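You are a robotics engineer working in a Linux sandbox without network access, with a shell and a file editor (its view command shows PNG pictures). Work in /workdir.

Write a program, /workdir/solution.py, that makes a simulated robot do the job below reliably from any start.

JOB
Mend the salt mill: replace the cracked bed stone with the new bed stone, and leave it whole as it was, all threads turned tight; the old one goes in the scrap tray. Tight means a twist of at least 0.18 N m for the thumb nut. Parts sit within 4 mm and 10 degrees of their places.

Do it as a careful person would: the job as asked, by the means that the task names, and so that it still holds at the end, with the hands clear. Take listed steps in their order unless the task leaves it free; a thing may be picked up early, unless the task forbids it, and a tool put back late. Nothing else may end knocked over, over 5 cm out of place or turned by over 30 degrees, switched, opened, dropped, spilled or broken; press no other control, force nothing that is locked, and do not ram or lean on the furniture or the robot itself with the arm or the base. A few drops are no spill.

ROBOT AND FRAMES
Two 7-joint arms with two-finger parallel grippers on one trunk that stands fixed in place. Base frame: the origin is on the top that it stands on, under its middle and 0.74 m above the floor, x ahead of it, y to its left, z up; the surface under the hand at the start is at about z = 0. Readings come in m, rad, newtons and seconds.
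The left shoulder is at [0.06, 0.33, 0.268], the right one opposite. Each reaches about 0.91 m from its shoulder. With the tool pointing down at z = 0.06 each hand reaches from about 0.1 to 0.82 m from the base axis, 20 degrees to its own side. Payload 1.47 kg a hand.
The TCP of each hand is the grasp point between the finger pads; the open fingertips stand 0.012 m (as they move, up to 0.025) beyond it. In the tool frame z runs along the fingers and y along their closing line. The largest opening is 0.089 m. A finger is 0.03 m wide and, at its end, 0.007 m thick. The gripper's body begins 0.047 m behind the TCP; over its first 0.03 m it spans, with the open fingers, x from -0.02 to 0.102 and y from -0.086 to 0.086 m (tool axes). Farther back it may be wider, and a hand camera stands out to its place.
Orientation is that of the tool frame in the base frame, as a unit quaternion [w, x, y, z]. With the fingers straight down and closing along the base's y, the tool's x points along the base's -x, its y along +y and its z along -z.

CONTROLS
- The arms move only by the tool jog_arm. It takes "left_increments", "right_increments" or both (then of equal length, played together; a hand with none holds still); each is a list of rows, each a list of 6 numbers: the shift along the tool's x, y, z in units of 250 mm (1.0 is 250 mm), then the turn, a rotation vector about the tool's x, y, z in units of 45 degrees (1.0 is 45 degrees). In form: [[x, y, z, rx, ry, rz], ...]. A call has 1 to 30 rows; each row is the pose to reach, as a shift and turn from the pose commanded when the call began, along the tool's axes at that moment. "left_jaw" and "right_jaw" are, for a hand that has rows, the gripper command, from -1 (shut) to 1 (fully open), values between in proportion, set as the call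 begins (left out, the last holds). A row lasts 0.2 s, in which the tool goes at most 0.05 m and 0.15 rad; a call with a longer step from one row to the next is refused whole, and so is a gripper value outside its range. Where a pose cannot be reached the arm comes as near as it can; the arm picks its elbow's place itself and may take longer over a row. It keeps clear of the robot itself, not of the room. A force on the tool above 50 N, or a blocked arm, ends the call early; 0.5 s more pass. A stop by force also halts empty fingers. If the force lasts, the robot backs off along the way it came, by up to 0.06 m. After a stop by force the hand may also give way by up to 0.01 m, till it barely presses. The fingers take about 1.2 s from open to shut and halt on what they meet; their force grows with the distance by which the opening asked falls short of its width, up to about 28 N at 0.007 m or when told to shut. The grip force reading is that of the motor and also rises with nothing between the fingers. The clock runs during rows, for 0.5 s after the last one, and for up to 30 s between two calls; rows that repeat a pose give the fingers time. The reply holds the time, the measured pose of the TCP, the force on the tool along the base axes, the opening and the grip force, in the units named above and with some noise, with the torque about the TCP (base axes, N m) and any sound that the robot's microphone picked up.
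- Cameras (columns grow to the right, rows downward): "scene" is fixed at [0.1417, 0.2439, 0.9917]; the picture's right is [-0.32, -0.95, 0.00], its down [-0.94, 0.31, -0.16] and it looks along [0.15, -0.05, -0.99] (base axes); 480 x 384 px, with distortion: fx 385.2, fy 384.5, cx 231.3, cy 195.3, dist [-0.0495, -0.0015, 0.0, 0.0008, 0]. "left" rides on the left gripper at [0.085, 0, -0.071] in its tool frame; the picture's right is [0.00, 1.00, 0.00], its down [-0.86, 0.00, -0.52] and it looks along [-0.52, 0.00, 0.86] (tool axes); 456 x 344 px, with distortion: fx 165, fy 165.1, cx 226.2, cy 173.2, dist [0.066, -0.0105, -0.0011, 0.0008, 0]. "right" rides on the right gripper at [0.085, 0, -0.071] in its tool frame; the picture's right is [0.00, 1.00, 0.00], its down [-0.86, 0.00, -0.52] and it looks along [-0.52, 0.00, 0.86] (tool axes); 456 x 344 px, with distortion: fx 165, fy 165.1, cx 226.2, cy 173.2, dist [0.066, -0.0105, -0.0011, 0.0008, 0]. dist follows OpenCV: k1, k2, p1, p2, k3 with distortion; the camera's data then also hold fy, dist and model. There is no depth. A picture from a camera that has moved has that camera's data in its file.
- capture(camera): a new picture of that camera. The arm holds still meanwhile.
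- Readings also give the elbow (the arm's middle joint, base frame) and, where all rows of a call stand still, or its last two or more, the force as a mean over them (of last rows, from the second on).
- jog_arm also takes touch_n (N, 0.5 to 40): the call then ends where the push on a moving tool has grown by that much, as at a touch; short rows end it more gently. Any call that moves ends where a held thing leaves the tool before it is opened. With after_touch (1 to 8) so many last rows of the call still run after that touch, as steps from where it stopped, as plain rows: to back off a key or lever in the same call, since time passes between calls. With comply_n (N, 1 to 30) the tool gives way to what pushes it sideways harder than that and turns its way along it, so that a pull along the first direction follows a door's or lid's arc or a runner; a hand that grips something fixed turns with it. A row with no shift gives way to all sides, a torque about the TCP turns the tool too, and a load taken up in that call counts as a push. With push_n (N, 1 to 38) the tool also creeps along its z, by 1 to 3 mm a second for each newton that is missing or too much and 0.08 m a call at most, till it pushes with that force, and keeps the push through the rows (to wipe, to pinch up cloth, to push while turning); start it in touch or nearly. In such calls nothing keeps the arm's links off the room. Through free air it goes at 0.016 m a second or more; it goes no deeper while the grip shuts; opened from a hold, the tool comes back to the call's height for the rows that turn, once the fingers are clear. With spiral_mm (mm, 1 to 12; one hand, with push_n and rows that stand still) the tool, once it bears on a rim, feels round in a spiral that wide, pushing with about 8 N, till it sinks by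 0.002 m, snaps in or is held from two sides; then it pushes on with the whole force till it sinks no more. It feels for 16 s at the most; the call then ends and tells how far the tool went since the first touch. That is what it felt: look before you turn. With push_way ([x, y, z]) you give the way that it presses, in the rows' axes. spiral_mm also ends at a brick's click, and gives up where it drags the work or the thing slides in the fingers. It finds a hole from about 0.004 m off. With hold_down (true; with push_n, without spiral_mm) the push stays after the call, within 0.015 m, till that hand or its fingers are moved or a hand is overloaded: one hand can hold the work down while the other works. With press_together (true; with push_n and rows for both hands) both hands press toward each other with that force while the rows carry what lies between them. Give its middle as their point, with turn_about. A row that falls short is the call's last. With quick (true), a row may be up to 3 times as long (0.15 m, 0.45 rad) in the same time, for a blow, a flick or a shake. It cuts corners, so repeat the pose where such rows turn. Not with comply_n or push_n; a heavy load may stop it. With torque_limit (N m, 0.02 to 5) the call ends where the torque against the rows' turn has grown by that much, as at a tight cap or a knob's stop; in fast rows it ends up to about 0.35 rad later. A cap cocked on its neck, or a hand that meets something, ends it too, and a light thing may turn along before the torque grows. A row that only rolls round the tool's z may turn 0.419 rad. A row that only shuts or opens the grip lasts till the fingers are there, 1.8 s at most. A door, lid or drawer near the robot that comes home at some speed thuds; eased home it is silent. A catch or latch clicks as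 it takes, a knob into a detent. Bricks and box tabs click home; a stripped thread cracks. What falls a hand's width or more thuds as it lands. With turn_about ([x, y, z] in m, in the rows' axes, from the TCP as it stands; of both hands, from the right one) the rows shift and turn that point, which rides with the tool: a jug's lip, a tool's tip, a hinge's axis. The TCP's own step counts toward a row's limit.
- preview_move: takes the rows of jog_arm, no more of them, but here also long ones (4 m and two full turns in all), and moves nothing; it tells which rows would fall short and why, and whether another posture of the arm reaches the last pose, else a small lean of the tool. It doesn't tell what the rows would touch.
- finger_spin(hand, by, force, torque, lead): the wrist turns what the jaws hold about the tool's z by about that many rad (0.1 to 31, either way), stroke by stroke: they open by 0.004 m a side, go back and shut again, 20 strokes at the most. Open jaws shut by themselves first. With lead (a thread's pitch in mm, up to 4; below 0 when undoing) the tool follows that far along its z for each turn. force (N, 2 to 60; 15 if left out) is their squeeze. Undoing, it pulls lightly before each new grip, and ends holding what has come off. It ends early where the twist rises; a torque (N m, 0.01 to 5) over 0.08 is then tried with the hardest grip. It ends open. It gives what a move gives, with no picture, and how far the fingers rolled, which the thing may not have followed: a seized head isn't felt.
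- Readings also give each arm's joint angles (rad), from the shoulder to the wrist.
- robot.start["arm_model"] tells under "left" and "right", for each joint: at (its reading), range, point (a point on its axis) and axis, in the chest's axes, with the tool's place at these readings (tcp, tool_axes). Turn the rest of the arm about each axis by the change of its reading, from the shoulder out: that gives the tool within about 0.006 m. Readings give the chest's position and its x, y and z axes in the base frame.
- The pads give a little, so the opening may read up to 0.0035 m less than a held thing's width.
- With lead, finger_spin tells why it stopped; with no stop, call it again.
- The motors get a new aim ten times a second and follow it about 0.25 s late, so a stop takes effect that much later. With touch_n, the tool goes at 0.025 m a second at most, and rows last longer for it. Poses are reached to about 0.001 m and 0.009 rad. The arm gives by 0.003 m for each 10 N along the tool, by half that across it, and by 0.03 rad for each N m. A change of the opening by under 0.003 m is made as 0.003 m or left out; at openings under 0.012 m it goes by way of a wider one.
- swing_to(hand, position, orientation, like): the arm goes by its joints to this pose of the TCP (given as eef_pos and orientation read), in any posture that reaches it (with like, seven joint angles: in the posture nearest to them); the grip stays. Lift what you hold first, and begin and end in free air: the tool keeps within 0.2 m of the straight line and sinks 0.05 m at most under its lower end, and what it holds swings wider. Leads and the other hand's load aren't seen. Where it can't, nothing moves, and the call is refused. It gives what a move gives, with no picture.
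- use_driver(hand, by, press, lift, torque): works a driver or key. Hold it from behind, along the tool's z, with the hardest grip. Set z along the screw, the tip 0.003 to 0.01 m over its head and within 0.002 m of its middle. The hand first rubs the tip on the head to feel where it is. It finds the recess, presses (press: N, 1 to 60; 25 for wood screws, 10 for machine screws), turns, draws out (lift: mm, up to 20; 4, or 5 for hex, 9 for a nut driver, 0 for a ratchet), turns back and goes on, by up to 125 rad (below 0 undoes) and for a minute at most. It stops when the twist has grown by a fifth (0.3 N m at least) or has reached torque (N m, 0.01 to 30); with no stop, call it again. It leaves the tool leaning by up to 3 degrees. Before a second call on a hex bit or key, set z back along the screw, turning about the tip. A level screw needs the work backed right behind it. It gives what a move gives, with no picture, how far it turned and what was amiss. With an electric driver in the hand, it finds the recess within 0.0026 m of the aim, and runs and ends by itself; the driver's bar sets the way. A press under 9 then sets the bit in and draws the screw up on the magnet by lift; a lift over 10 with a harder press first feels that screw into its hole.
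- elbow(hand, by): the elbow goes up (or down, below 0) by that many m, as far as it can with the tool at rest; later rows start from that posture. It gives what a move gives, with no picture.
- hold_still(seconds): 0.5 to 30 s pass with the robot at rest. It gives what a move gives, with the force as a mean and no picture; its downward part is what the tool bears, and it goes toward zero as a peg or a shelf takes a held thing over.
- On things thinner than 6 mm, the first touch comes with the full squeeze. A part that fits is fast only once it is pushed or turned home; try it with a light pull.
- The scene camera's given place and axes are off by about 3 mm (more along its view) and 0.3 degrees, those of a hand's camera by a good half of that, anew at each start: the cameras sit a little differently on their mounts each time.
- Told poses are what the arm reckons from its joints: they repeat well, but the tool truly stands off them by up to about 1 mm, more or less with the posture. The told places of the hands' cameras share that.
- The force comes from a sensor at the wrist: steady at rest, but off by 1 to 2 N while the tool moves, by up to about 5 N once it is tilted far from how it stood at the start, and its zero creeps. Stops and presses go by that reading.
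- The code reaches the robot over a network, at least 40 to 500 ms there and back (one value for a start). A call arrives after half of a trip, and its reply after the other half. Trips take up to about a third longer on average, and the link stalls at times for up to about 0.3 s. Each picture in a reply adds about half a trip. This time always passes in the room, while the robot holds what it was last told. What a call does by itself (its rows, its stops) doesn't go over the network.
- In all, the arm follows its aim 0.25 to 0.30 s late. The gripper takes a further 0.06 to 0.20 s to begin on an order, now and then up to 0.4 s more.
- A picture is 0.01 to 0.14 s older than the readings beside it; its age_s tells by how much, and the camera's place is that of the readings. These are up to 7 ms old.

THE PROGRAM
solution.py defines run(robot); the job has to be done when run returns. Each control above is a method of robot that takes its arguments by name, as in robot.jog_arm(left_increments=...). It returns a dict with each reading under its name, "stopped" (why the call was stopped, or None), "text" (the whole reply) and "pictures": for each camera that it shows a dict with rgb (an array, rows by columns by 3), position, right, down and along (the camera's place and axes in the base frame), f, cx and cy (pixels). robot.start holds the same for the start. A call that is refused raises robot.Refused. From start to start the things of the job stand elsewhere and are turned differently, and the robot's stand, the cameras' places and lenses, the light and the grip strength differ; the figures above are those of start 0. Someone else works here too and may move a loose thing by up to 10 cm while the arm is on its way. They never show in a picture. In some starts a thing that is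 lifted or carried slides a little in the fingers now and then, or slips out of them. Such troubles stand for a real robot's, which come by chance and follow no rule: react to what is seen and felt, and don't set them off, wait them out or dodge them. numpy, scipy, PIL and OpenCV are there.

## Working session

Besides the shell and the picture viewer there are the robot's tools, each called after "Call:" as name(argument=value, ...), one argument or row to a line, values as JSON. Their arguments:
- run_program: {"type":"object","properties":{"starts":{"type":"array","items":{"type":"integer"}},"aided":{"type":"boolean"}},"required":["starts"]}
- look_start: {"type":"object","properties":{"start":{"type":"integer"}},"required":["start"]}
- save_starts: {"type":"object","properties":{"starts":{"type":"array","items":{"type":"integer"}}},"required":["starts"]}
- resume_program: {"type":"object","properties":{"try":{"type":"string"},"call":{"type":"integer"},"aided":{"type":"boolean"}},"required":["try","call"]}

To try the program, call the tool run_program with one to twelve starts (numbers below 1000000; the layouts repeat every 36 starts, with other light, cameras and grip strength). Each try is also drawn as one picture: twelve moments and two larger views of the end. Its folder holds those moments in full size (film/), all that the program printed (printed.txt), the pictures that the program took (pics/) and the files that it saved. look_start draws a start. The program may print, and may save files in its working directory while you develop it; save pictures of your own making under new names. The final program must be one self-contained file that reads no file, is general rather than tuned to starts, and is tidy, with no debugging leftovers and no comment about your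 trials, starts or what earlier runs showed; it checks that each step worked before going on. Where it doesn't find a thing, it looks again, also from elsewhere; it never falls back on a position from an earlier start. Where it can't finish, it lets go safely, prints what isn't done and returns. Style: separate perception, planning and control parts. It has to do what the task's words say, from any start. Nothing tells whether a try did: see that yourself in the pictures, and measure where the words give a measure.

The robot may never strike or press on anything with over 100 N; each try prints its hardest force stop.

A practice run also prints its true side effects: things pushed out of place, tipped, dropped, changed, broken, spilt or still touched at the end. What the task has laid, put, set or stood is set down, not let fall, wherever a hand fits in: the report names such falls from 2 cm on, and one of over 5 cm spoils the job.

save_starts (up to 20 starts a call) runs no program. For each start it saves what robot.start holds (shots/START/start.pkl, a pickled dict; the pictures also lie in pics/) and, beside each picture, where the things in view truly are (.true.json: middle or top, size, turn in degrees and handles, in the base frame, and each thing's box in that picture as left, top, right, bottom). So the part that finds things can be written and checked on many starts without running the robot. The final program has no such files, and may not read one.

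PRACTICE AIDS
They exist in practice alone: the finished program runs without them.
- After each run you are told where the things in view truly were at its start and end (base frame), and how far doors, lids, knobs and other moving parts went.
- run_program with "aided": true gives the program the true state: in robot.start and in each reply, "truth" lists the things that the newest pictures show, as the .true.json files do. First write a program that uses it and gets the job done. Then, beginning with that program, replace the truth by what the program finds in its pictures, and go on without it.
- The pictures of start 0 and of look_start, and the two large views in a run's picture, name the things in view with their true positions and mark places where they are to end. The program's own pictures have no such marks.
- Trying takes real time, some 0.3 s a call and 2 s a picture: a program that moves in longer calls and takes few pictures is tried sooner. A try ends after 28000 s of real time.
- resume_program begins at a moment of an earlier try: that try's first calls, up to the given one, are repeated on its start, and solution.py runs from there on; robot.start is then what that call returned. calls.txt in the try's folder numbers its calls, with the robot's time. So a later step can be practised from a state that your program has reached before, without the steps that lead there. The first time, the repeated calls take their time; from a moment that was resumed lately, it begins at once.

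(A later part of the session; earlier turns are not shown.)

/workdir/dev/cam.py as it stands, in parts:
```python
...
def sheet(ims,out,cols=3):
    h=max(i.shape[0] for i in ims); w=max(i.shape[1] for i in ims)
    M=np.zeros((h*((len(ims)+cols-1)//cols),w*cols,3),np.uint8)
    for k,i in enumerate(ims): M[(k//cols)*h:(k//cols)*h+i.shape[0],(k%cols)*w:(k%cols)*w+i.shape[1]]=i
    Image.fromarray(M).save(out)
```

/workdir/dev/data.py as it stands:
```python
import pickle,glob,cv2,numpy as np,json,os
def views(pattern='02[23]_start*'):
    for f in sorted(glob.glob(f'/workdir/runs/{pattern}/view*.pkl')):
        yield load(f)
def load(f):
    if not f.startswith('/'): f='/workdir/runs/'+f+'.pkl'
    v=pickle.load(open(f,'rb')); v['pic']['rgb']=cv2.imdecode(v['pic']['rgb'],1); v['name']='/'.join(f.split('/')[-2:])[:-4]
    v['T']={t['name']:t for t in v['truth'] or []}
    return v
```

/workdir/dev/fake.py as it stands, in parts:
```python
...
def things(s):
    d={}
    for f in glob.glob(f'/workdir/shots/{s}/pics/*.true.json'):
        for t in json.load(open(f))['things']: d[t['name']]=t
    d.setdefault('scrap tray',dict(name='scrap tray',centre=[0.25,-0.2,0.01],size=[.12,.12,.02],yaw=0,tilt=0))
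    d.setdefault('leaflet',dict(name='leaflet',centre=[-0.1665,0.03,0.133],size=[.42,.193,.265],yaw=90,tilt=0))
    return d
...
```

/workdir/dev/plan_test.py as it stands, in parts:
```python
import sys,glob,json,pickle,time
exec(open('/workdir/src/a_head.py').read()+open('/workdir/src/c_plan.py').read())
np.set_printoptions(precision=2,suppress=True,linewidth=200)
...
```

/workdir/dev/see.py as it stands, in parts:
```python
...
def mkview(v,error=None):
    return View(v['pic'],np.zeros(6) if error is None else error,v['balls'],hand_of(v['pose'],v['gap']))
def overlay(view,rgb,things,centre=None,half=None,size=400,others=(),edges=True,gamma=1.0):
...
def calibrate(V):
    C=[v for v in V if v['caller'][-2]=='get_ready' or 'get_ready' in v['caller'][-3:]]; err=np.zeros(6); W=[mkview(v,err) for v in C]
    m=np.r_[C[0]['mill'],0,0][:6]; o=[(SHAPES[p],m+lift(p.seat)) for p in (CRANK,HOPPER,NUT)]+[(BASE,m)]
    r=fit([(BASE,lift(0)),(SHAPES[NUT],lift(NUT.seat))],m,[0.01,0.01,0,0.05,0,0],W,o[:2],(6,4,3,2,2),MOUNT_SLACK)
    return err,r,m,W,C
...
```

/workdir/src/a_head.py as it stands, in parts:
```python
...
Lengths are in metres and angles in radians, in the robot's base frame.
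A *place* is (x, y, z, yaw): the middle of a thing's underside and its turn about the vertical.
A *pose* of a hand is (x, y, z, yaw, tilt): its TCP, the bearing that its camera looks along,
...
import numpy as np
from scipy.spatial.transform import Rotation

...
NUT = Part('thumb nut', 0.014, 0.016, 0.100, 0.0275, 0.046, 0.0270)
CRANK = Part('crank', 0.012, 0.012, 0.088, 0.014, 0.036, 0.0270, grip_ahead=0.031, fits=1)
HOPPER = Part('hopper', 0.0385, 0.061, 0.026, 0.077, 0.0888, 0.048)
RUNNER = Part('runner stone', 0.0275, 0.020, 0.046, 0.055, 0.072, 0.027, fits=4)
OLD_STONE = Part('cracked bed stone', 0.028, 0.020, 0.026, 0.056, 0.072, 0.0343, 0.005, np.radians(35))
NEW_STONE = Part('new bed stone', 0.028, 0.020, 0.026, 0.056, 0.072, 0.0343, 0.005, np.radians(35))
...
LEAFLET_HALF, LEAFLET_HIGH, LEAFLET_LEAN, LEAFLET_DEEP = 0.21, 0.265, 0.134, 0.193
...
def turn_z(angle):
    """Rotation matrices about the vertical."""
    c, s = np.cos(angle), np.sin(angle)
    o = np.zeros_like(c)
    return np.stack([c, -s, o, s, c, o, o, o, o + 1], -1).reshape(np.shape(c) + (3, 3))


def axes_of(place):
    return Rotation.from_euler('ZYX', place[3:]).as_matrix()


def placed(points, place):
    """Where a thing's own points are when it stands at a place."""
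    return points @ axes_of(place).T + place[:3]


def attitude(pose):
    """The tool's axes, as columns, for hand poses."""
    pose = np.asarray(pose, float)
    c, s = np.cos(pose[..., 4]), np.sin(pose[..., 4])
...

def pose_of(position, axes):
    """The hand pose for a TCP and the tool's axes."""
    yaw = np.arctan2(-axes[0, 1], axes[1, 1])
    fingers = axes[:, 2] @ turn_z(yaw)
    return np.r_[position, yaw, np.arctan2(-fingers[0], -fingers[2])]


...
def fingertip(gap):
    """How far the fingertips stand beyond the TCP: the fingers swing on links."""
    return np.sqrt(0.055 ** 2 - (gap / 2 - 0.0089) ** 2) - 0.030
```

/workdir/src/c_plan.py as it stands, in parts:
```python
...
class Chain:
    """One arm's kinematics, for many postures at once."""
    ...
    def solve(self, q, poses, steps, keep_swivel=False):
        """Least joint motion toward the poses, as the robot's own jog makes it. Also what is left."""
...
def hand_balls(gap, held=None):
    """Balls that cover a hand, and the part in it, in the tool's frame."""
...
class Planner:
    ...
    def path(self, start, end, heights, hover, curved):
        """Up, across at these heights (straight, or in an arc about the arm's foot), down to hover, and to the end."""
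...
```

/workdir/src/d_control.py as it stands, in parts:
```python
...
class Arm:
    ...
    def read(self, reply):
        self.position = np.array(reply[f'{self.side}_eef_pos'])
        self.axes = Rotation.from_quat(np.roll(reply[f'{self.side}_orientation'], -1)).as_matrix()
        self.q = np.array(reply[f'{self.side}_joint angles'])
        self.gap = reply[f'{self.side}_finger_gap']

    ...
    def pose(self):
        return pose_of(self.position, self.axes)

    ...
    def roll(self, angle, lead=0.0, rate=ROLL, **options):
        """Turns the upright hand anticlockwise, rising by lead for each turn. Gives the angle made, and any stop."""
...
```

View /workdir/dev/v.png

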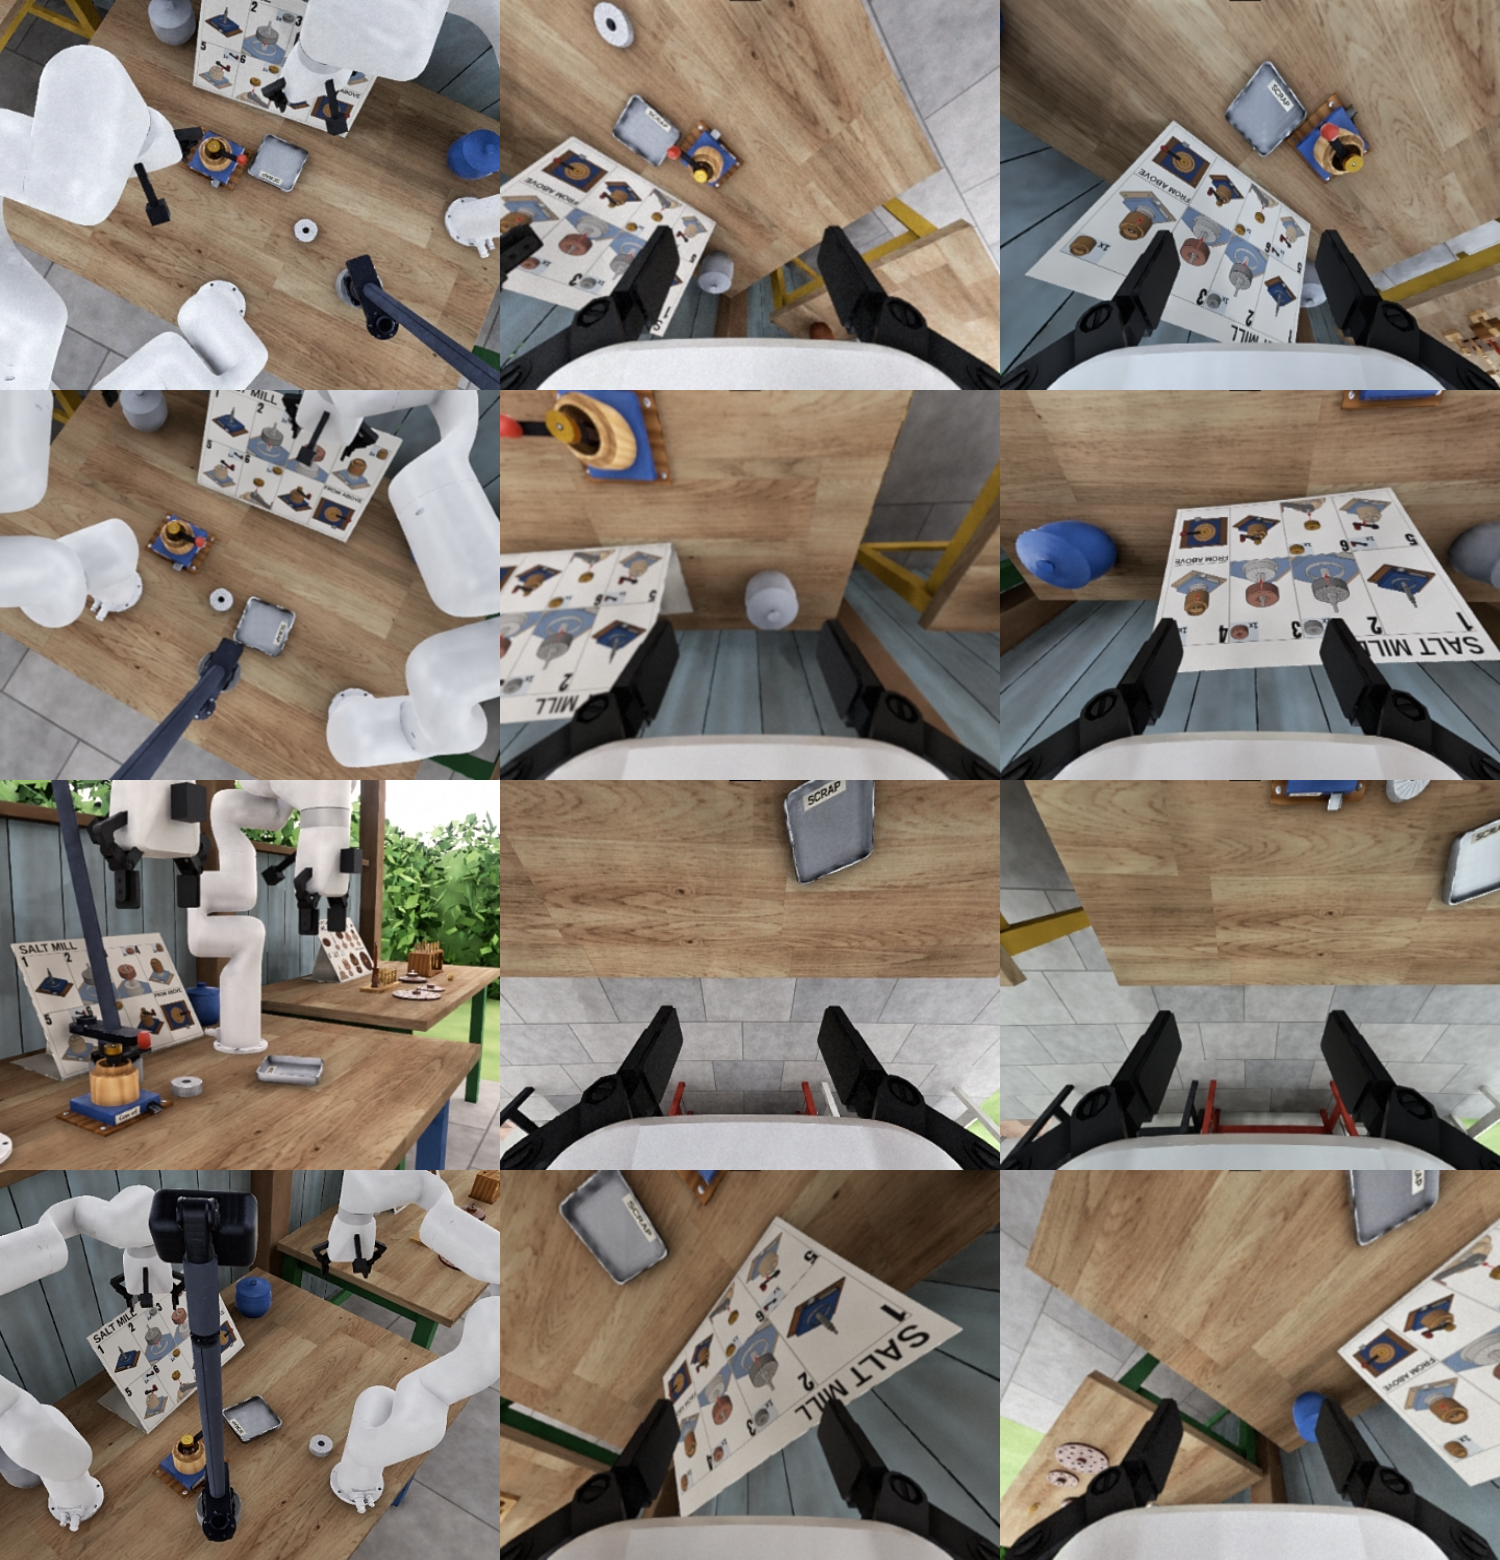

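```bash
cd /workdir; cp -r src /tmp/src_v1; python3 - <<'E'
import sys; sys.path.insert(0,'dev')
exec(open('/workdir/dev/see.py').read())
V=list(views('023_start9')); err,r,m,W,C=calibrate(V); ims=[]
for v in V: print(v['name'][-3:],v['step'],v['held'],v['pose'].round(3),v['caller'][-3:])
def crop(v,name,half,size=375,g=0.8):
    w=mkview(v,err); return overlay(w,v['pic']['rgb'],[],v['T'][name]['centre'],half,size,gamma=g)
for n,name,half in ((8,'wooden hopper',0.06),(20,'wooden hopper',0.06),(21,'wooden hopper',0.06),(22,'wooden hopper',0.07),(10,'runner stone',0.045),(17,'runner stone',0.045),(18,'runner stone',0.05),(11,'cracked bed stone',0.045),(12,'cracked bed stone',0.07),(13,'new bed stone',0.045),(14,'new bed stone',0.045),(15,'new bed stone',0.06)):
    try: ims.append(crop(V[n-1],name,half))
    except KeyError as e: print(n,e)
sheet(ims,'dev/v.png',4)
E
```

```text
001 measure the mill None [ 0.34   0.35   0.167 -1.832 -0.   ] ['attempt', 'get_ready', 'look']
002 measure the mill None [ 0.34   0.35   0.146 -0.724 -0.001] ['attempt', 'get_ready', 'look']
003 measure the mill None [ 0.341  0.35   0.146 -2.303 -0.001] ['attempt', 'get_ready', 'look']
004 measure the mill None [ 0.341  0.35   0.146  2.413 -0.   ] ['attempt', 'get_ready', 'look']
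005 measure the mill None [ 0.34   0.351  0.146  0.841 -0.002] ['attempt', 'get_ready', 'look']
006 take the thumb nut off thumb nut [ 0.34   0.521  0.168 -1.338 -0.002] ['move', 'lay_aside', 'look']
007 take the crank off crank [ 0.241  0.62   0.166 -0.522 -0.002] ['move', 'lay_aside', 'look']
008 take the hopper off hopper [ 0.399  0.642  0.177 -1.31   0.001] ['move', 'lay_aside', 'look']
009 take the runner stone off runner stone [ 0.421 -0.001  0.168  1.835  0.007] ['move', 'lay_aside', 'look']
010 scrap the cracked bed stone cracked bed stone [ 0.25  -0.011  0.174  1.115  0.613] ['scrap', 'search', 'look']
011 scrap the cracked bed stone None [ 0.251 -0.012  0.174  1.12   0.61 ] ['locate', 'search', 'look']
012 fit the new bed stone None [0.324 0.204 0.175 0.926 0.611] ['take', 'close_in', 'look']
013 fit the new bed stone None [0.324 0.204 0.065 0.926 0.608] ['take', 'close_in', 'look']
014 fit the new bed stone new bed stone [0.339 0.354 0.174 1.833 0.611] ['mount', 'lower_on_spindle', 'look']
015 fit the new bed stone None [0.339 0.355 0.174 1.83  0.606] ['locate', 'search', 'look']
016 fit the runner stone None [ 0.42   0.     0.168  1.835 -0.   ] ['take', 'close_in', 'look']
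017 fit the runner stone None [ 0.42  -0.     0.057  1.835 -0.   ] ['take', 'close_in', 'look']
018 fit the runner stone runner stone [ 0.339  0.35   0.166 -2.353  0.006] ['mount', 'lower_on_spindle', 'look']
019 fit the runner stone None [ 0.339  0.349  0.168 -2.356 -0.   ] ['locate', 'search', 'look']
020 fit the hopper None [ 0.398  0.64   0.175 -1.3   -0.006] ['take', 'close_in', 'look']
021 fit the hopper None [ 0.4    0.639  0.078 -1.304 -0.001] ['take', 'close_in', 'look']
022 fit the hopper hopper [ 0.339  0.351  0.175 -2.356 -0.001] ['mount', 'lower_on_spindle', 'look']
023 fit the hopper None [ 0.34   0.35   0.177 -2.354 -0.001] ['locate', 'search', 'look']
024 fit the crank None [ 0.24   0.619  0.168 -0.526  0.002] ['take', 'close_in', 'look']
025 fit the crank None [ 0.241  0.618  0.057 -0.52   0.002] ['take', 'close_in', 'look']
026 fit the crank crank [ 0.34   0.319  0.168 -1.574 -0.003] ['mount', 'lower_on_spindle', 'look']
027 fit the crank None [ 0.34   0.318  0.167 -1.564  0.018] ['locate', 'search', 'look']
028 screw the thumb nut tight None [ 0.34   0.521  0.166 -1.15  -0.003] ['take', 'close_in', 'look']
029 screw the thumb nut tight None [ 0.34   0.52   0.167 -0.993  0.002] ['take', 'close_in', 'look']
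030 screw the thumb nut tight None [ 0.34   0.521  0.056 -0.994 -0.001] ['take', 'close_in', 'look']
031 screw the thumb nut tight thumb nut [ 0.339  0.35   0.167  2.353 -0.003] ['screw_on', 'lower_on_spindle', 'look']
032 screw the thumb nut tight None [ 0.339  0.351  0.167  2.686 -0.003] ['locate', 'search', 'look']
```

View /workdir/dev/v.png

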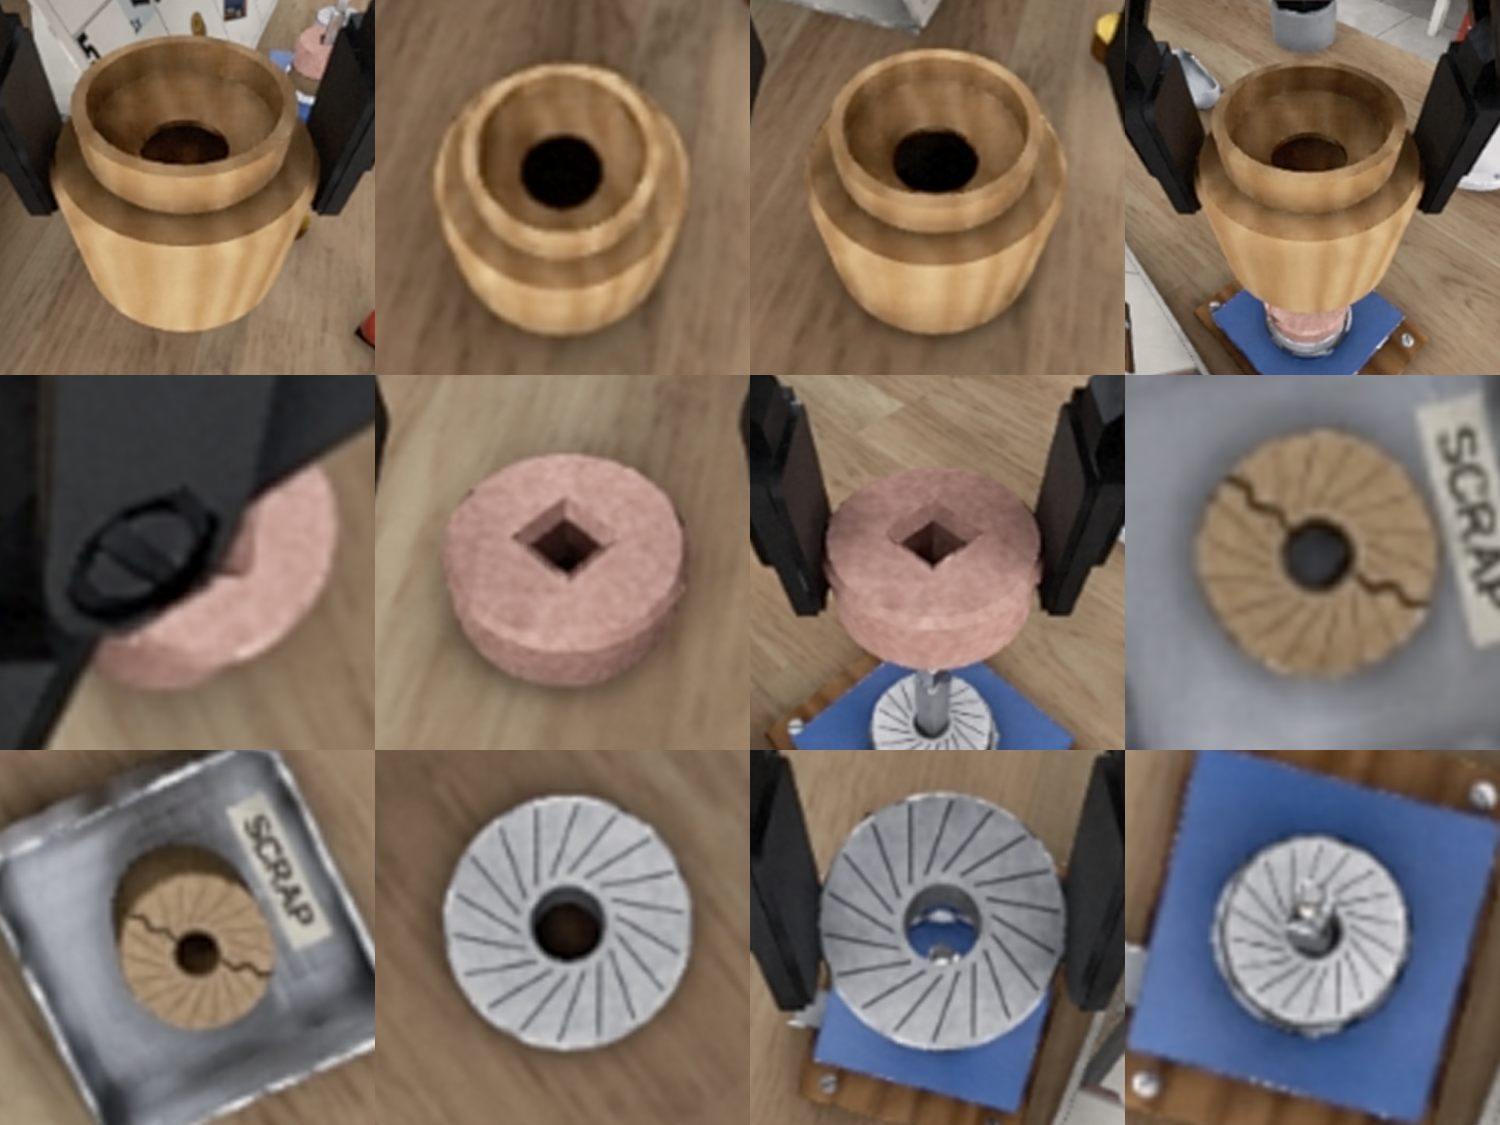

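```bash
cd /workdir; python3 - <<'E'
import re
s=open('src/a_head.py').read()
s=s.replace('''A *place* is (x, y, z, yaw): the middle of a thing's underside and its turn about the vertical.''','''A *place* is (x, y, z, yaw, pitch, roll): the middle of a thing's underside, and how it is turned.''')
s=s.replace('''def axes_of(place):
    return Rotation.from_euler('ZYX', place[3:]).as_matrix()


def placed(points, place):
    """Where a thing's own points are when it stands at a place."""
    return points @ axes_of(place).T + place[:3]
''','''def axes_of(place):
    return Rotation.from_euler('ZYX', place[..., 3:]).as_matrix()


def place_of(position, axes):
    return np.r_[position, Rotation.from_matrix(axes).as_euler('ZYX')]


def placed(points, place):
    """Where a thing's own points are when it stands at a place, or at each of many."""
    return points @ np.swapaxes(axes_of(place), -1, -2) + place[..., None, :3]
''')
open('src/a_head.py','w').write(s)
E
cat > src/b_see.py <<'E'
# =============================================================================================
# Perception: models of the things, and where they stand in the pictures
# =============================================================================================

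# Tones are (warm, rosy, light), on scales that shade hardly changes. Each colour is a tone and
# its spread, reckoned from the table's tone in the same picture, which takes out any cast.
TONE_AXES = np.float32([[0.6, 0.8, 1 / 3], [0.2, -1.4, 1 / 3], [-0.8, 0.6, 1 / 3]])
OAK = 0.5, 0.03
COLOURS = {
    'table': ((0.0, 0.0, -0.1), (0.06, 0.04, 0.5)),
    'beech': ((0.26, -0.01, 0.0), (0.09, 0.04, 0.6)),
    'walnut': ((0.27, 0.05, -0.6), (0.12, 0.04, 0.45)),
    'tan': ((0.03, -0.02, -0.1), (0.06, 0.04, 0.5)),
    'black': ((-0.48, 0.02, -1.7), (0.2, 0.08, 0.5)),
    'hole': ((0.0, 0.0, -2.0), (0.4, 0.15, 0.5)),
    'blue': ((-1.25, 0.06, -0.35), (0.25, 0.07, 0.5)),
    'brass': ((0.85, -0.45, -0.1), (0.22, 0.17, 0.8)),
    'red': ((0.5, 0.85, -0.45), (0.25, 0.22, 0.6)),
    'pink': ((-0.07, 0.27, 0.4), (0.1, 0.07, 0.5)),
    'white': ((-0.54, -0.01, 0.6), (0.11, 0.05, 0.55)),
    'paper': ((-0.42, -0.01, 0.7), (0.11, 0.05, 0.55)),
    'steel': ((-0.53, -0.02, 0.0), (0.13, 0.05, 0.7)),
}


def lathe(profile, colours, sides=32, at=(0.0, 0.0)):
    """Rings of corners along a profile of (radius, z) in mm that runs outward below and inward on top, and their colours.

    A radius below 0 is the half width of a square; a colour of '-' is not known.
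    """
    angles = (np.arange(sides) + 0.5 * (sides == 4)) * 2 * np.pi / sides
    circle = np.column_stack([np.cos(angles), np.sin(angles)])
    square = -circle / np.abs(circle).max(1, keepdims=True)
    rings = [np.c_[at + (square if np.min(size) < 0 else circle) * size, np.full(sides, z)] for size, z in profile]
    return np.array(rings) / 1000, np.resize(colours.split(), len(rings) - 1)


def block(half, bottom, top, colours, at=(0.0, 0.0)):
    return lathe([(0, bottom), (-np.array(half), bottom), (-np.array(half), top), (0, top)], colours, 4, at)


def loft(rings, colours):
    """A closed body through rings of corners."""
    rings = np.array(rings, float)
    first, last = np.broadcast_to(rings[[0, -1]].mean(1, keepdims=True), rings[[0, -1]].shape)
    return np.array([first, *rings, last]), np.resize(colours.split(), len(rings) + 1)


class Shape:
    """A thing's surface: flat facets of one colour each, marks along their edges, and specks spread over them."""

    def __init__(self, spacing, main_colour, *bodies):
        self.spacing, self.main_colour, self.bodies = spacing, main_colour, bodies
        corners, colours, edges = [], [], []
        for rings, paints in bodies:
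            after = np.roll(rings, -1, 1)
            facet = sum(map(len, corners)) + np.arange(rings[1:, :, 0].size).reshape(len(rings) - 1, -1)
            corners.append(np.stack([rings[:-1], after[:-1], after[1:], rings[1:]], 2).reshape(-1, 4, 3))
            colours += list(np.repeat(paints, rings.shape[1]))
            first = 0 if np.allclose(rings[0], rings[-1]) else 1
            for edge in ((rings[:-1], rings[1:], facet, np.roll(facet, 1, 1)),
                         (rings[first:-1], after[first:-1], facet[first:], np.roll(facet, 1, 0)[first:])):
                edges += zip(*(chain(*column) for column in edge))
        self.corners, colours = np.concatenate(corners), np.array(colours)
        self.middle = (self.corners.min((0, 1)) + self.corners.max((0, 1))) / 2
        normals = np.cross(self.corners[:, 2] - self.corners[:, 0], self.corners[:, 3] - self.corners[:, 1])
        areas = np.linalg.norm(normals, axis=1)
        self.normals = normals / areas[:, None]
        self.depths = np.sum(self.corners[:, 0] * self.normals, 1)

        marks = [(start + (end - start) * (k + 0.5) / count, (end - start) / count, (one, other))
                 for start, end, one, other in edges
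                 for count in [int(np.ceil(np.linalg.norm(end - start) / spacing))] for k in range(count)]
        self.marks, self.runs, self.beside = map(np.array, zip(*marks))
        self.creased = np.prod(self.normals[self.beside], 1).sum(1) < 0.7

        chance = np.random.default_rng(0)
        self.specks = {}           # for each colour: points, and the facets that they lie on
        for colour in sorted(set(colours) - {'-'}):
            shares = areas * (colours == colour)
            facets = chance.choice(len(areas), 60 if colour == main_colour else 24, p=shares / shares.sum())
            self.specks[colour] = np.einsum('nk,nki->ni', chance.dirichlet([0.8] * 4, len(facets)), self.corners[facets]), facets
        outward = self.normals[self.beside].sum(1)
        rim = self.creased & np.all(colours[self.beside] != '-', 1) & (np.sum(outward * (self.marks - self.middle), 1) > 0)
        rim = chance.permutation(np.flatnonzero(rim))[:80]
        self.halo = self.marks[rim] + 1.2 * spacing * outward[rim], self.beside[rim]

    def raised(self, z):
        return [(rings + [0, 0, z], colours) for rings, colours in self.bodies]

    def facing(self, places, eye, facets=slice(None)):
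        own_eye = np.einsum('...i,...ij->...j', eye - places[..., :3], axes_of(places))
        return np.tensordot(own_eye, self.normals[facets], (-1, -1)) > self.depths[facets]

    def hides(self, place, eye, points):
        """Whether it stands between the eye and each of the points."""
        front, axes = self.facing(place, eye), axes_of(place)
        rays, corners = (points - eye) @ axes, self.corners[front] - (eye - place[:3]) @ axes
        rays *= 1 - 0.001 / np.linalg.norm(rays, axis=1, keepdims=True)
        hit = rays @ self.normals[front].T < np.sum(corners[:, 0] * self.normals[front], 1)
        for side in np.cross(corners, np.roll(corners, -1, 1)).transpose(1, 2, 0):
            hit &= rays @ side <= 0
        return hit.any(1)


def bed_stone(colour):
    return Shape(0.004, colour, lathe([(8.5, 0), (28, 0), (28, 20), (8.5, 20), (8.5, 0)], f'{colour} {colour} {colour} hole'))


def leaflet():
    profile = [(0, 0), (0, LEAFLET_DEEP), (LEAFLET_HIGH, LEAFLET_LEAN + 0.001), (LEAFLET_HIGH, LEAFLET_LEAN)]
    return Shape(0.02, 'paper', loft([[(x, y, z) for z, x in profile] for y in (LEAFLET_HALF, -LEAFLET_HALF)], 'paper'))


SHAPES = {
    NUT: Shape(0.003, 'brass', lathe([(2.7, 0), (7, 0), (7, 5.5), (13.8, 5.5), (13.8, 16), (2.7, 16), (2.7, 0)],
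                                     'brass ' * 5 + '-', 24)),
    CRANK: Shape(0.004, 'black', lathe([(-4.65, 0), (12, 0), (12, 11.5), (-4.65, 11.5), (-4.65, 0)], 'black', 24),
                 block((33.5, 7), 2, 8, 'black', (43.5, 0)),
                 lathe([(0, 8), (8, 8), (11, 14), (11, 30), (7, 36), (0, 36)], 'red', 16, (70, 0))),
    HOPPER: Shape(0.007, 'beech', lathe([(34.5, 0), (38.5, 0), (38.5, 47), (28.2, 51), (28.2, 61), (24.5, 61), (24.5, 58),
                                         (12.5, 45), (34.5, 42), (34.5, 0)], 'beech ' * 7 + '- -')),
    RUNNER: Shape(0.004, 'pink', lathe([(-6.2, 0), (27.5, 0), (27.5, 20), (-8.4, 20), (-6.2, 16.5), (-6.2, 0)], 'pink ' * 4 + '-')),
    OLD_STONE: bed_stone('tan'),
    NEW_STONE: bed_stone('white'),
}
BASE = Shape(0.005, 'blue', block((75, 60), 0, 6, '- walnut -'), block((52, 52), 6, 26, '- blue blue'))
MILL = Shape(0.007, 'blue', *BASE.bodies, *chain(*(SHAPES[part].raised(part.seat) for part in (HOPPER, CRANK, NUT))))
TRAY = Shape(0.008, 'steel', lathe([(0, 0), (-55, 0), (-60, 20), (-56.7, 20), (-51, 4), (0, 4)], 'steel', 4))
LEAFLET = leaflet()


def fingers(gap):
    """Both fingers and the palm, in the tool's frame."""
    half, tip = gap / 2, fingertip(gap)
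    levels = [(-0.056, 0.004, 0.050, 0.02), (tip - 0.048, half + 0.002, half + 0.028, 0.016),
              (tip - 0.032, half, half + 0.015, 0.016), (tip + 0.001, half, half + 0.008, 0.016)]
    finger = np.array([[(x, inner, z), (x, outer, z), (-x, outer, z), (-x, inner, z)] for z, inner, outer, x in levels])
    return Shape(1.0, '-', loft(finger, '-'), loft(finger * [-1, -1, 1], '-'), block((28, 70), -120, -47, '-'))


Edges = namedtuple('Edges', 'marks pixels normals offsets lengths strengths')


class View:
    """A picture, the camera that took it, and what of the robot stands in its way."""
    COARSE = 4                     # pixels in a cell of a mask

    def __init__(self, picture, error, balls, hand=None):
        self.told = np.array(picture['position']), np.column_stack([picture[axis] for axis in ('right', 'down', 'along')])
        self.error = error         # of the camera's mount: a shift and a turn in its own axes, shared by all its views
        self.focal = np.array([picture['f'], picture.get('fy', picture['f'])])
        self.centre, self.warp = np.array([picture['cx'], picture['cy']]), np.array(picture.get('dist', np.zeros(5)))
        self.balls = balls[np.linalg.norm(balls[:, :3] - self.eye, axis=1) > (0.2 if hand else 0.0)]
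        self.hand = [hand] if hand else []         # its shape and place
        rgb = np.float32(picture['rgb'])
        self.size = np.array(rgb.shape[1::-1])
        self.ground = self.ground_points()
        self.contrasts = rgb @ (TONE_AXES * np.float32([2.0, 2.0, 1.0]))
        rgb = cv2.GaussianBlur(rgb, (0, 0), 0.7)
        self.tones = np.log((rgb + 8) / (310 - rgb)) @ TONE_AXES
        self.tones -= self.table_tone()
        self.likenesses = {}

    @property
    def eye(self):
        position, axes = self.told
        return position + axes @ self.error[:3]

    def pixels(self, points, error=None):
        """Where points show in the picture; far outside of it if they are not in front."""
        position, axes = self.told
        error = self.error if error is None else error
        turned = axes @ Rotation.from_rotvec(error[3:]).as_matrix()
        x, y, z = turned.T @ (points.reshape(-1, 3) - position - axes @ error[:3]).T
        x, y = np.clip([x, y] / np.maximum(z, 1e-4), -1.7, 1.7)
        k1, k2, p1, p2, k3 = self.warp
        square = x * x + y * y
        gain = 1 + square * (k1 + square * (k2 + square * k3)) + 2 * (p1 * y + p2 * x)
        pixels = np.stack([x * gain + p2 * square, y * gain + p1 * square], -1) * self.focal + self.centre
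        return pixels.reshape(points.shape[:-1] + (2,))

    def ground_points(self):
        """Where the ray of each cell of the picture meets the table's plane, or ends far off."""
        position, axes = self.told
        cells = np.stack(np.meshgrid(*(np.arange(self.COARSE / 2, size, self.COARSE) for size in self.size)), -1)
        rays = cv2.undistortPoints(((cells - self.centre) / self.focal).reshape(-1, 1, 2), np.eye(3), self.warp)
        rays = np.insert(rays.reshape(cells.shape), 2, 1.0, axis=2) @ axes.T
        return position + rays * position[2] / np.maximum(-rays[..., 2:], position[2] / 3)

    def shows(self, points, others=()):
        """Whether each of the points is in the picture, and hidden neither by the robot nor by the other things."""
        pixels, rays = self.pixels(points), points - self.eye
        shown = np.all((pixels > 1) & (pixels < self.size - 2), 1)
        length = np.linalg.norm(rays, axis=1, keepdims=True)
        centres = self.balls[:, :3] - self.eye
        along = np.clip(rays / length @ centres.T, 0, length)
        shown &= np.all(np.sum(centres ** 2, 1) - along ** 2 > (self.balls[:, 3] + 0.005) ** 2, 1)
        for shape, place in chain(self.hand, others):
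            shown[shown] = ~shape.hides(place, self.eye, points[shown])
        return shown

    def mask(self, others=()):
        """1 for the pixels that show neither the robot nor the other things."""
        cells = self.shows(self.ground.reshape(-1, 3), others).reshape(self.ground.shape[:2])
        return cv2.resize(np.float32(cells), tuple(self.size))

    @staticmethod
    def sample(image, pixels):
        column = np.float32(pixels).reshape(len(pixels), -1, 2)
        return cv2.remap(image, column, None, cv2.INTER_LINEAR).reshape(pixels.shape[:-1] + image.shape[2:])

    def table_tone(self):
        """The commonest oak-like tone where the table's plane shows."""
        points = self.ground.reshape(-1, 3)
        points = points[self.shows(points) & (np.linalg.norm(points, axis=1) < 1.0)]
        tone = np.array([*OAK, -0.6])
        for spread in (0.12, 0.08, 0.06, 0.06) if len(points) > 100 else ():
            tones = self.sample(self.tones, self.pixels(points))
            weights = np.exp(-0.5 * np.sum(((tones - tone) / [spread, spread, 0.7]) ** 2, 1))
            tone = (weights @ tones + 10 * tone) / (weights.sum() + 10)
        return tone

    def likeness(self, colour):
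        """For each pixel, from 0 to 1: how far it has this colour rather than the table's or any other."""
        if colour not in self.likenesses:
            own, table = (np.exp(-0.5 * np.sum(((self.tones - tone) / spread) ** 2, 2))
                          for tone, spread in np.float32([COLOURS[colour], COLOURS['table']]))
            self.likenesses[colour] = own / (own + table * (colour != 'table') + 0.02)
        return self.likenesses[colour]

    def resemblance(self, shape, places, mask):
        """For many places, from -1 to 1: how far a shape's colours show there, and stop at its silhouette."""
        def mean(image, points, counted):
            return np.sum(counted * self.sample(image * mask, self.pixels(placed(points, places))), 1) / (counted.sum(1) + 0.5)
        inside = [mean(self.likeness(colour) - 0.3, points, shape.facing(places, self.eye, facets))
                  for colour, (points, facets) in shape.specks.items()]
        weights = [2.0 if colour == shape.main_colour else 1.0 for colour in shape.specks]
        points, facets = shape.halo
        outside = mean(self.likeness(shape.main_colour) - 0.3, points, shape.facing(places, self.eye, facets).sum(2) == 1)
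        return np.average(inside, 0, weights) - outside

    def outline(self, shape, place, others):
        """The marks of a shape that should show as edges: on its silhouette, and on its creases."""
        facing = shape.facing(place, self.eye)[shape.beside]
        marks = np.flatnonzero(facing.any(1) & (shape.creased | ~facing.all(1)))
        points = placed(shape.marks[marks], place)
        return marks[self.shows(points, [(shape, place), *others])]

    def edges(self, shape, place, reach, others):
        """Looks across a shape's outline, so many pixels to either side, for the picture's own edges.

        Gives the marks, the edges' pixels and normals, how far off they lie, the length of each, and its strength.
        """
        marks = self.outline(shape, place, others)
        if not len(marks):
            return None
        pixels = self.pixels(placed(shape.marks[marks], place))
        runs = self.pixels(placed(shape.marks[marks] + shape.runs[marks], place)) - pixels
        lengths = np.linalg.norm(runs, axis=1) + 1e-6
        normals = runs[:, ::-1] * [1, -1] / lengths[:, None]
        steps = np.arange(-reach - 1.5, reach + 1.6, 0.5)
        across = pixels[:, None] + steps[:, None] * normals[:, None]
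        strips = np.mean([self.sample(self.contrasts, across + share * runs[:, None]) for share in (-0.33, 0, 0.33)], 0)
        slopes = np.linalg.norm(strips[:, 4:] - strips[:, :-4], axis=2) / (strips[..., 2].mean(1, keepdims=True) + 30)
        before, here, after = slopes[:, :-2], slopes[:, 1:-1], slopes[:, 2:]
        appeal = np.sqrt(here) * (here >= np.maximum(before, after)) * np.exp(-(steps[3:-3] / reach) ** 2)
        best = np.arange(len(marks)), appeal.argmax(1)
        offsets = steps[3:-3][best[1]] + 0.25 * ((after - before) / (2 * here - before - after + 1e-9))[best].clip(-1, 1)
        strengths = (here ** 2 / (here ** 2 + 0.12 ** 2) * (appeal > 0))[best]
        return Edges(shape.marks[marks], pixels + offsets[:, None] * normals, normals, offsets, lengths, strengths)


def fit(shape, place, slack, views, others=(), reaches=(5, 3, 2, 2), mount_slack=np.zeros((0, 6))):
    """Moves a shape from a place till its outline lies on the views' edges.

    slack: rows of the likely changes of the place. With mount_slack, the error of the camera's mount is found too.
    """
    changes, start = block_diag(slack, mount_slack), np.r_[place, np.zeros(6)]
    amounts = np.zeros(len(changes))
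    for reach in reaches:
        state = start + amounts @ changes
        rows = [np.zeros((0, len(changes) + 2))]
        for view in views:
            edges = view.edges(shape, state[:6], reach, others)
            if edges:
                pixels = np.array([view.pixels(placed(edges.marks, state[:6] + nudge[:6]), view.error + nudge[6:])
                                   for nudge in (np.zeros(12), *changes / 100)])
                slopes = 100 * np.sum((pixels[1:] - pixels[0]) * edges.normals, 2)
                rows.append(np.column_stack([*slopes, edges.offsets, edges.strengths * np.minimum(edges.lengths / 4, 1)]))
        slopes, offsets, trust = np.split(np.vstack(rows), [-2, -1], 1)
        step = np.zeros((len(changes), 1))
        for scale in np.array([0.8, 0.5, 0.35, 0.25, 0.25]) * reach:
            weighted = slopes * trust / (1 + ((offsets - slopes @ step) / scale) ** 2) ** 2
            step = np.linalg.solve(weighted.T @ slopes + np.eye(len(changes)), weighted.T @ offsets - amounts[:, None])
        amounts += step[:, 0]
        views[0].error += step[:, 0] @ changes[:, 6:]
    return place + amounts @ changes[:, :6]


def evidence(shape, place, views, others=(), blur=1.2):
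    """The shares of a shape's outline that show and that lie on edges, and how far it has its colour and its surround not."""
    shown, found, inside, outside = [], [], [np.zeros(0)], [np.zeros(0)]
    for view in views:
        edges = view.edges(shape, place, 2 * blur, others)
        if edges is None:
            continue
        found.append(np.column_stack([edges.strengths * np.exp(-0.5 * (edges.offsets / blur) ** 2), edges.lengths]))
        specks, facets = shape.specks[shape.main_colour]
        specks = placed(specks[shape.facing(place, view.eye, facets)], place)
        halo = placed(shape.halo[0], place)
        halo = halo[~shape.hides(place, view.eye, view.eye + 2 * (halo - view.eye))]
        shown.append(np.mean(view.shows(specks, others)))
        for points, values, screens in ((specks, inside, [(shape, place), *others]), (halo, outside, others)):
            points = points[view.shows(points, screens)]
            if len(points):
                values.append(view.sample(view.likeness(shape.main_colour), view.pixels(points)))
    if not found:
        return np.zeros(4)
    support, lengths = np.vstack(found).T
    inside, outside = np.concatenate(inside), np.concatenate(outside)
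    return np.array([sum(shown), support @ lengths / (lengths.sum() + 10), inside.sum() / (len(inside) + 1), outside.sum() / (len(outside) + 1)])


def guesses(shape, places, views, others, count=4):
    """The few places, each near one of those given, where the views most resemble a shape."""
    masks = [view.mask(others) for view in views]

    def scores(places):
        return np.concatenate([sum(view.resemblance(shape, some, mask) for view, mask in zip(views, masks))
                               for some in np.array_split(places, len(places) // 2000 + 1)])
    chance, merit = np.random.default_rng(0), scores(places)
    middles = placed(shape.middle[None], places)[:, 0]
    for _ in range(count):
        best, top = places[merit.argmax()], merit.max()
        if top < 0.15:
            return
        merit[np.linalg.norm(middles - middles[merit.argmax()], axis=1) < 6 * shape.spacing] = -1
        for shift, turn in ((0.6, 2.0), (0.6, 0.2), (0.3, 0.08)):
            trials = best + np.vstack([np.zeros(6), chance.normal(size=(300, 6)) * [0, 0, 0, turn, 0, 0]])
            trials[:, :3] += placed(shape.middle[None], best) - placed(shape.middle[None], trials)[:, 0]
            trials[1:, :2] += chance.normal(size=(300, 2)) * shift * shape.spacing
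            best = trials[scores(trials).argmax()]
        yield best, scores(best[None])[0]


def spread(shape, middle, radius, views, turns=1, roll=0.0):
    """Places all over the table round a middle, in so many turns, that some view shows."""
    step = 1.6 * shape.spacing
    xy = np.mgrid[-radius:radius:step, -radius:radius:step].reshape(2, -1).T
    points = np.c_[middle[:2] + xy[np.linalg.norm(xy, axis=1) < radius], np.zeros(np.sum(np.linalg.norm(xy, axis=1) < radius))]
    if shape is not LEAFLET:
        points = points[np.any([view.shows(points + [0, 0, 0.01]) for view in views], 0)]
    places = []
    for yaw in np.arange(turns) * 2 * np.pi / turns:
        rest = np.array([0, 0, 0, yaw, 0, roll])
        rest[:3] -= *placed(shape.middle[None], rest)[0, :2], placed(shape.corners[:, 0], rest)[:, 2].min()
        places.append(np.c_[points, np.zeros((len(points), 3))] + rest)
    return np.vstack(places)


E
sed -i 's/^from scipy.spatial.transform import Rotation/from scipy.linalg import block_diag\nfrom scipy.spatial.transform import Rotation/' src/a_head.py
cat > dev/see.py <<'E'
import sys,time,warnings; sys.path.insert(0,'/workdir/dev'); warnings.simplefilter('ignore')
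exec(open('/workdir/src/a_head.py').read()+open('/workdir/src/b_see.py').read()+open('/workdir/src/c_plan.py').read())
from data import *
from cam import sheet,proj
np.set_printoptions(precision=3,suppress=True,linewidth=200)
TRUE_NAME = {NUT: 'thumb nut', CRANK: 'mill crank', HOPPER: 'wooden hopper', RUNNER: 'runner stone', OLD_STONE: 'cracked bed stone', NEW_STONE: 'new bed stone'}
BY_NAME={p.name:p for p in TRUE_NAME}
def true_place(t, part=None):
    p = np.array([*t['centre'], np.radians(t['yaw']),0,0]); p[2] -= t['size'][2] / 2
    if part is CRANK:
        tl = np.radians(t['tilt']); p[:2] -= (0.0345 + 0.018 * np.sin(tl)) * turn_z(p[3])[:2, 0]; p[2] += 0.0345 * np.sin(tl); p[4]=tl
    if t['name']=='leaflet': p[3]+=np.pi/2; p[:2]-=0.0965*turn_z(p[3])[:2,0]
    return p
def hand_of(pose,gap): return fingers(gap),place_of(pose[:3],attitude(pose))
def mkview(v,error=None):
    return View(v['pic'],np.zeros(6) if error is None else error,v['balls'],hand_of(v['pose'],v['gap']) if v['camera']!='scene' else None)
def overlay(view,rgb,things,centre=None,half=None,size=400,others=(),edges=True,gamma=1.0,flip=True):
    if centre is None: uv=view.size/2; r=view.size[0]/2
    else:
        uv=view.pixels(np.array(centre,float)); r=np.linalg.norm(view.pixels(centre+half*view.told[1][:,0])-uv)
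    s=size/2/r; sg=-1 if view.focal[0]<250 and flip else 1; M=np.array([[sg*s,0,size/2-sg*s*uv[0]],[0,sg*s,size/2-sg*s*uv[1]]]); im=cv2.warpAffine(rgb,M,(size,size),flags=cv2.INTER_CUBIC)
    im=(255*(im/255.)**gamma).astype(np.uint8)
    to=lambda p: tuple(np.round((M@np.r_[p,1])*16).clip(-1e6,1e6).astype(int).tolist())
    for shape,place in things:
        m=view.outline(shape,place,[o for o in others if o[0] is not shape])
        for a,d in zip(shape.marks[m],shape.runs[m]):
            p=view.pixels(placed(np.array([a-0.3*d,a+0.3*d]),place)); cv2.line(im,to(p[0]),to(p[1]),(0,255,0),1,cv2.LINE_AA,4)
    return im
def lift(z): return np.array([0,0,z,0,0,0.])
def others_of(v,skip=None):
    o=[(SHAPES[BY_NAME[n]],np.r_[p,0,0][:6]) for n,p in v['places'].items() if BY_NAME[n] is not skip]
    if v['held'] and BY_NAME[v['held']] is not skip: o.append((SHAPES[BY_NAME[v['held']]],np.r_[v['held_place'],0,0][:6]))
    return o
def shot(s):
    st=pickle.load(open(f'/workdir/shots/{s}/start.pkl','rb')); T={}
    for f in glob.glob(f'/workdir/shots/{s}/pics/*.true.json'): T.update({t['name']:t for t in json.load(open(f))['things']})
    chest=np.array(st['chest position']); balls=[]; hands={}
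    for side in ('left','right'):
        c=Chain(st['arm_model'][side],chest); balls.append(c.balls(np.array(st[side+'_joint angles'])[None],hand_balls(0.0888))[0])
        balls.append(np.array([[*c.foot,z,0.06] for z in (0.02,0.08,0.14,0.2,0.26)]))
        hands[side]=fingers(0.0888),place_of(st[side+'_eef_pos'],Rotation.from_quat(np.roll(st[side+'_orientation'],-1)).as_matrix())
    balls.append(np.array([[0,0,0.03,0.04],[0.05,0,0.1,0.025],[0,0,0.1,0.03],[-0.08,0,0.1,0.03]]+[[-0.25*(z-0.11),0,z,0.018] for z in np.arange(0.14,0.9,0.03)]))
    balls=np.vstack(balls)
    return st,T,[View(p,np.zeros(6),balls,hands.get(c)) for c,p in st['pictures'].items()]
RUNS=sorted({f.split('/')[-2] for f in glob.glob('/workdir/runs/02[23]*/view001.pkl')})
E
cat > dev/t3.py <<'E'
exec(open('/workdir/dev/see.py').read())
ims=[]
for s in (0,12,1,11):
    st,T,W=shot(s)
    for w,p in zip(W,st['pictures'].values()):
        m=w.mask(); im=(p['rgb']*(0.3+0.7*m[...,None])).astype(np.uint8)
        if 'leaflet' in T: im=overlay(w,im,[(LEAFLET,true_place(T['leaflet']))],size=456,flip=False)[50:-50]
        L=np.dstack([w.likeness('paper'),w.likeness('table'),w.likeness('blue')])
        ims+=[cv2.resize(im,(330,260)),cv2.resize((L*255).astype(np.uint8),(330,260))]
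sheet(ims,'dev/v.png',6)
E
python3 dev/t3.py
```

```text
(no output)
```

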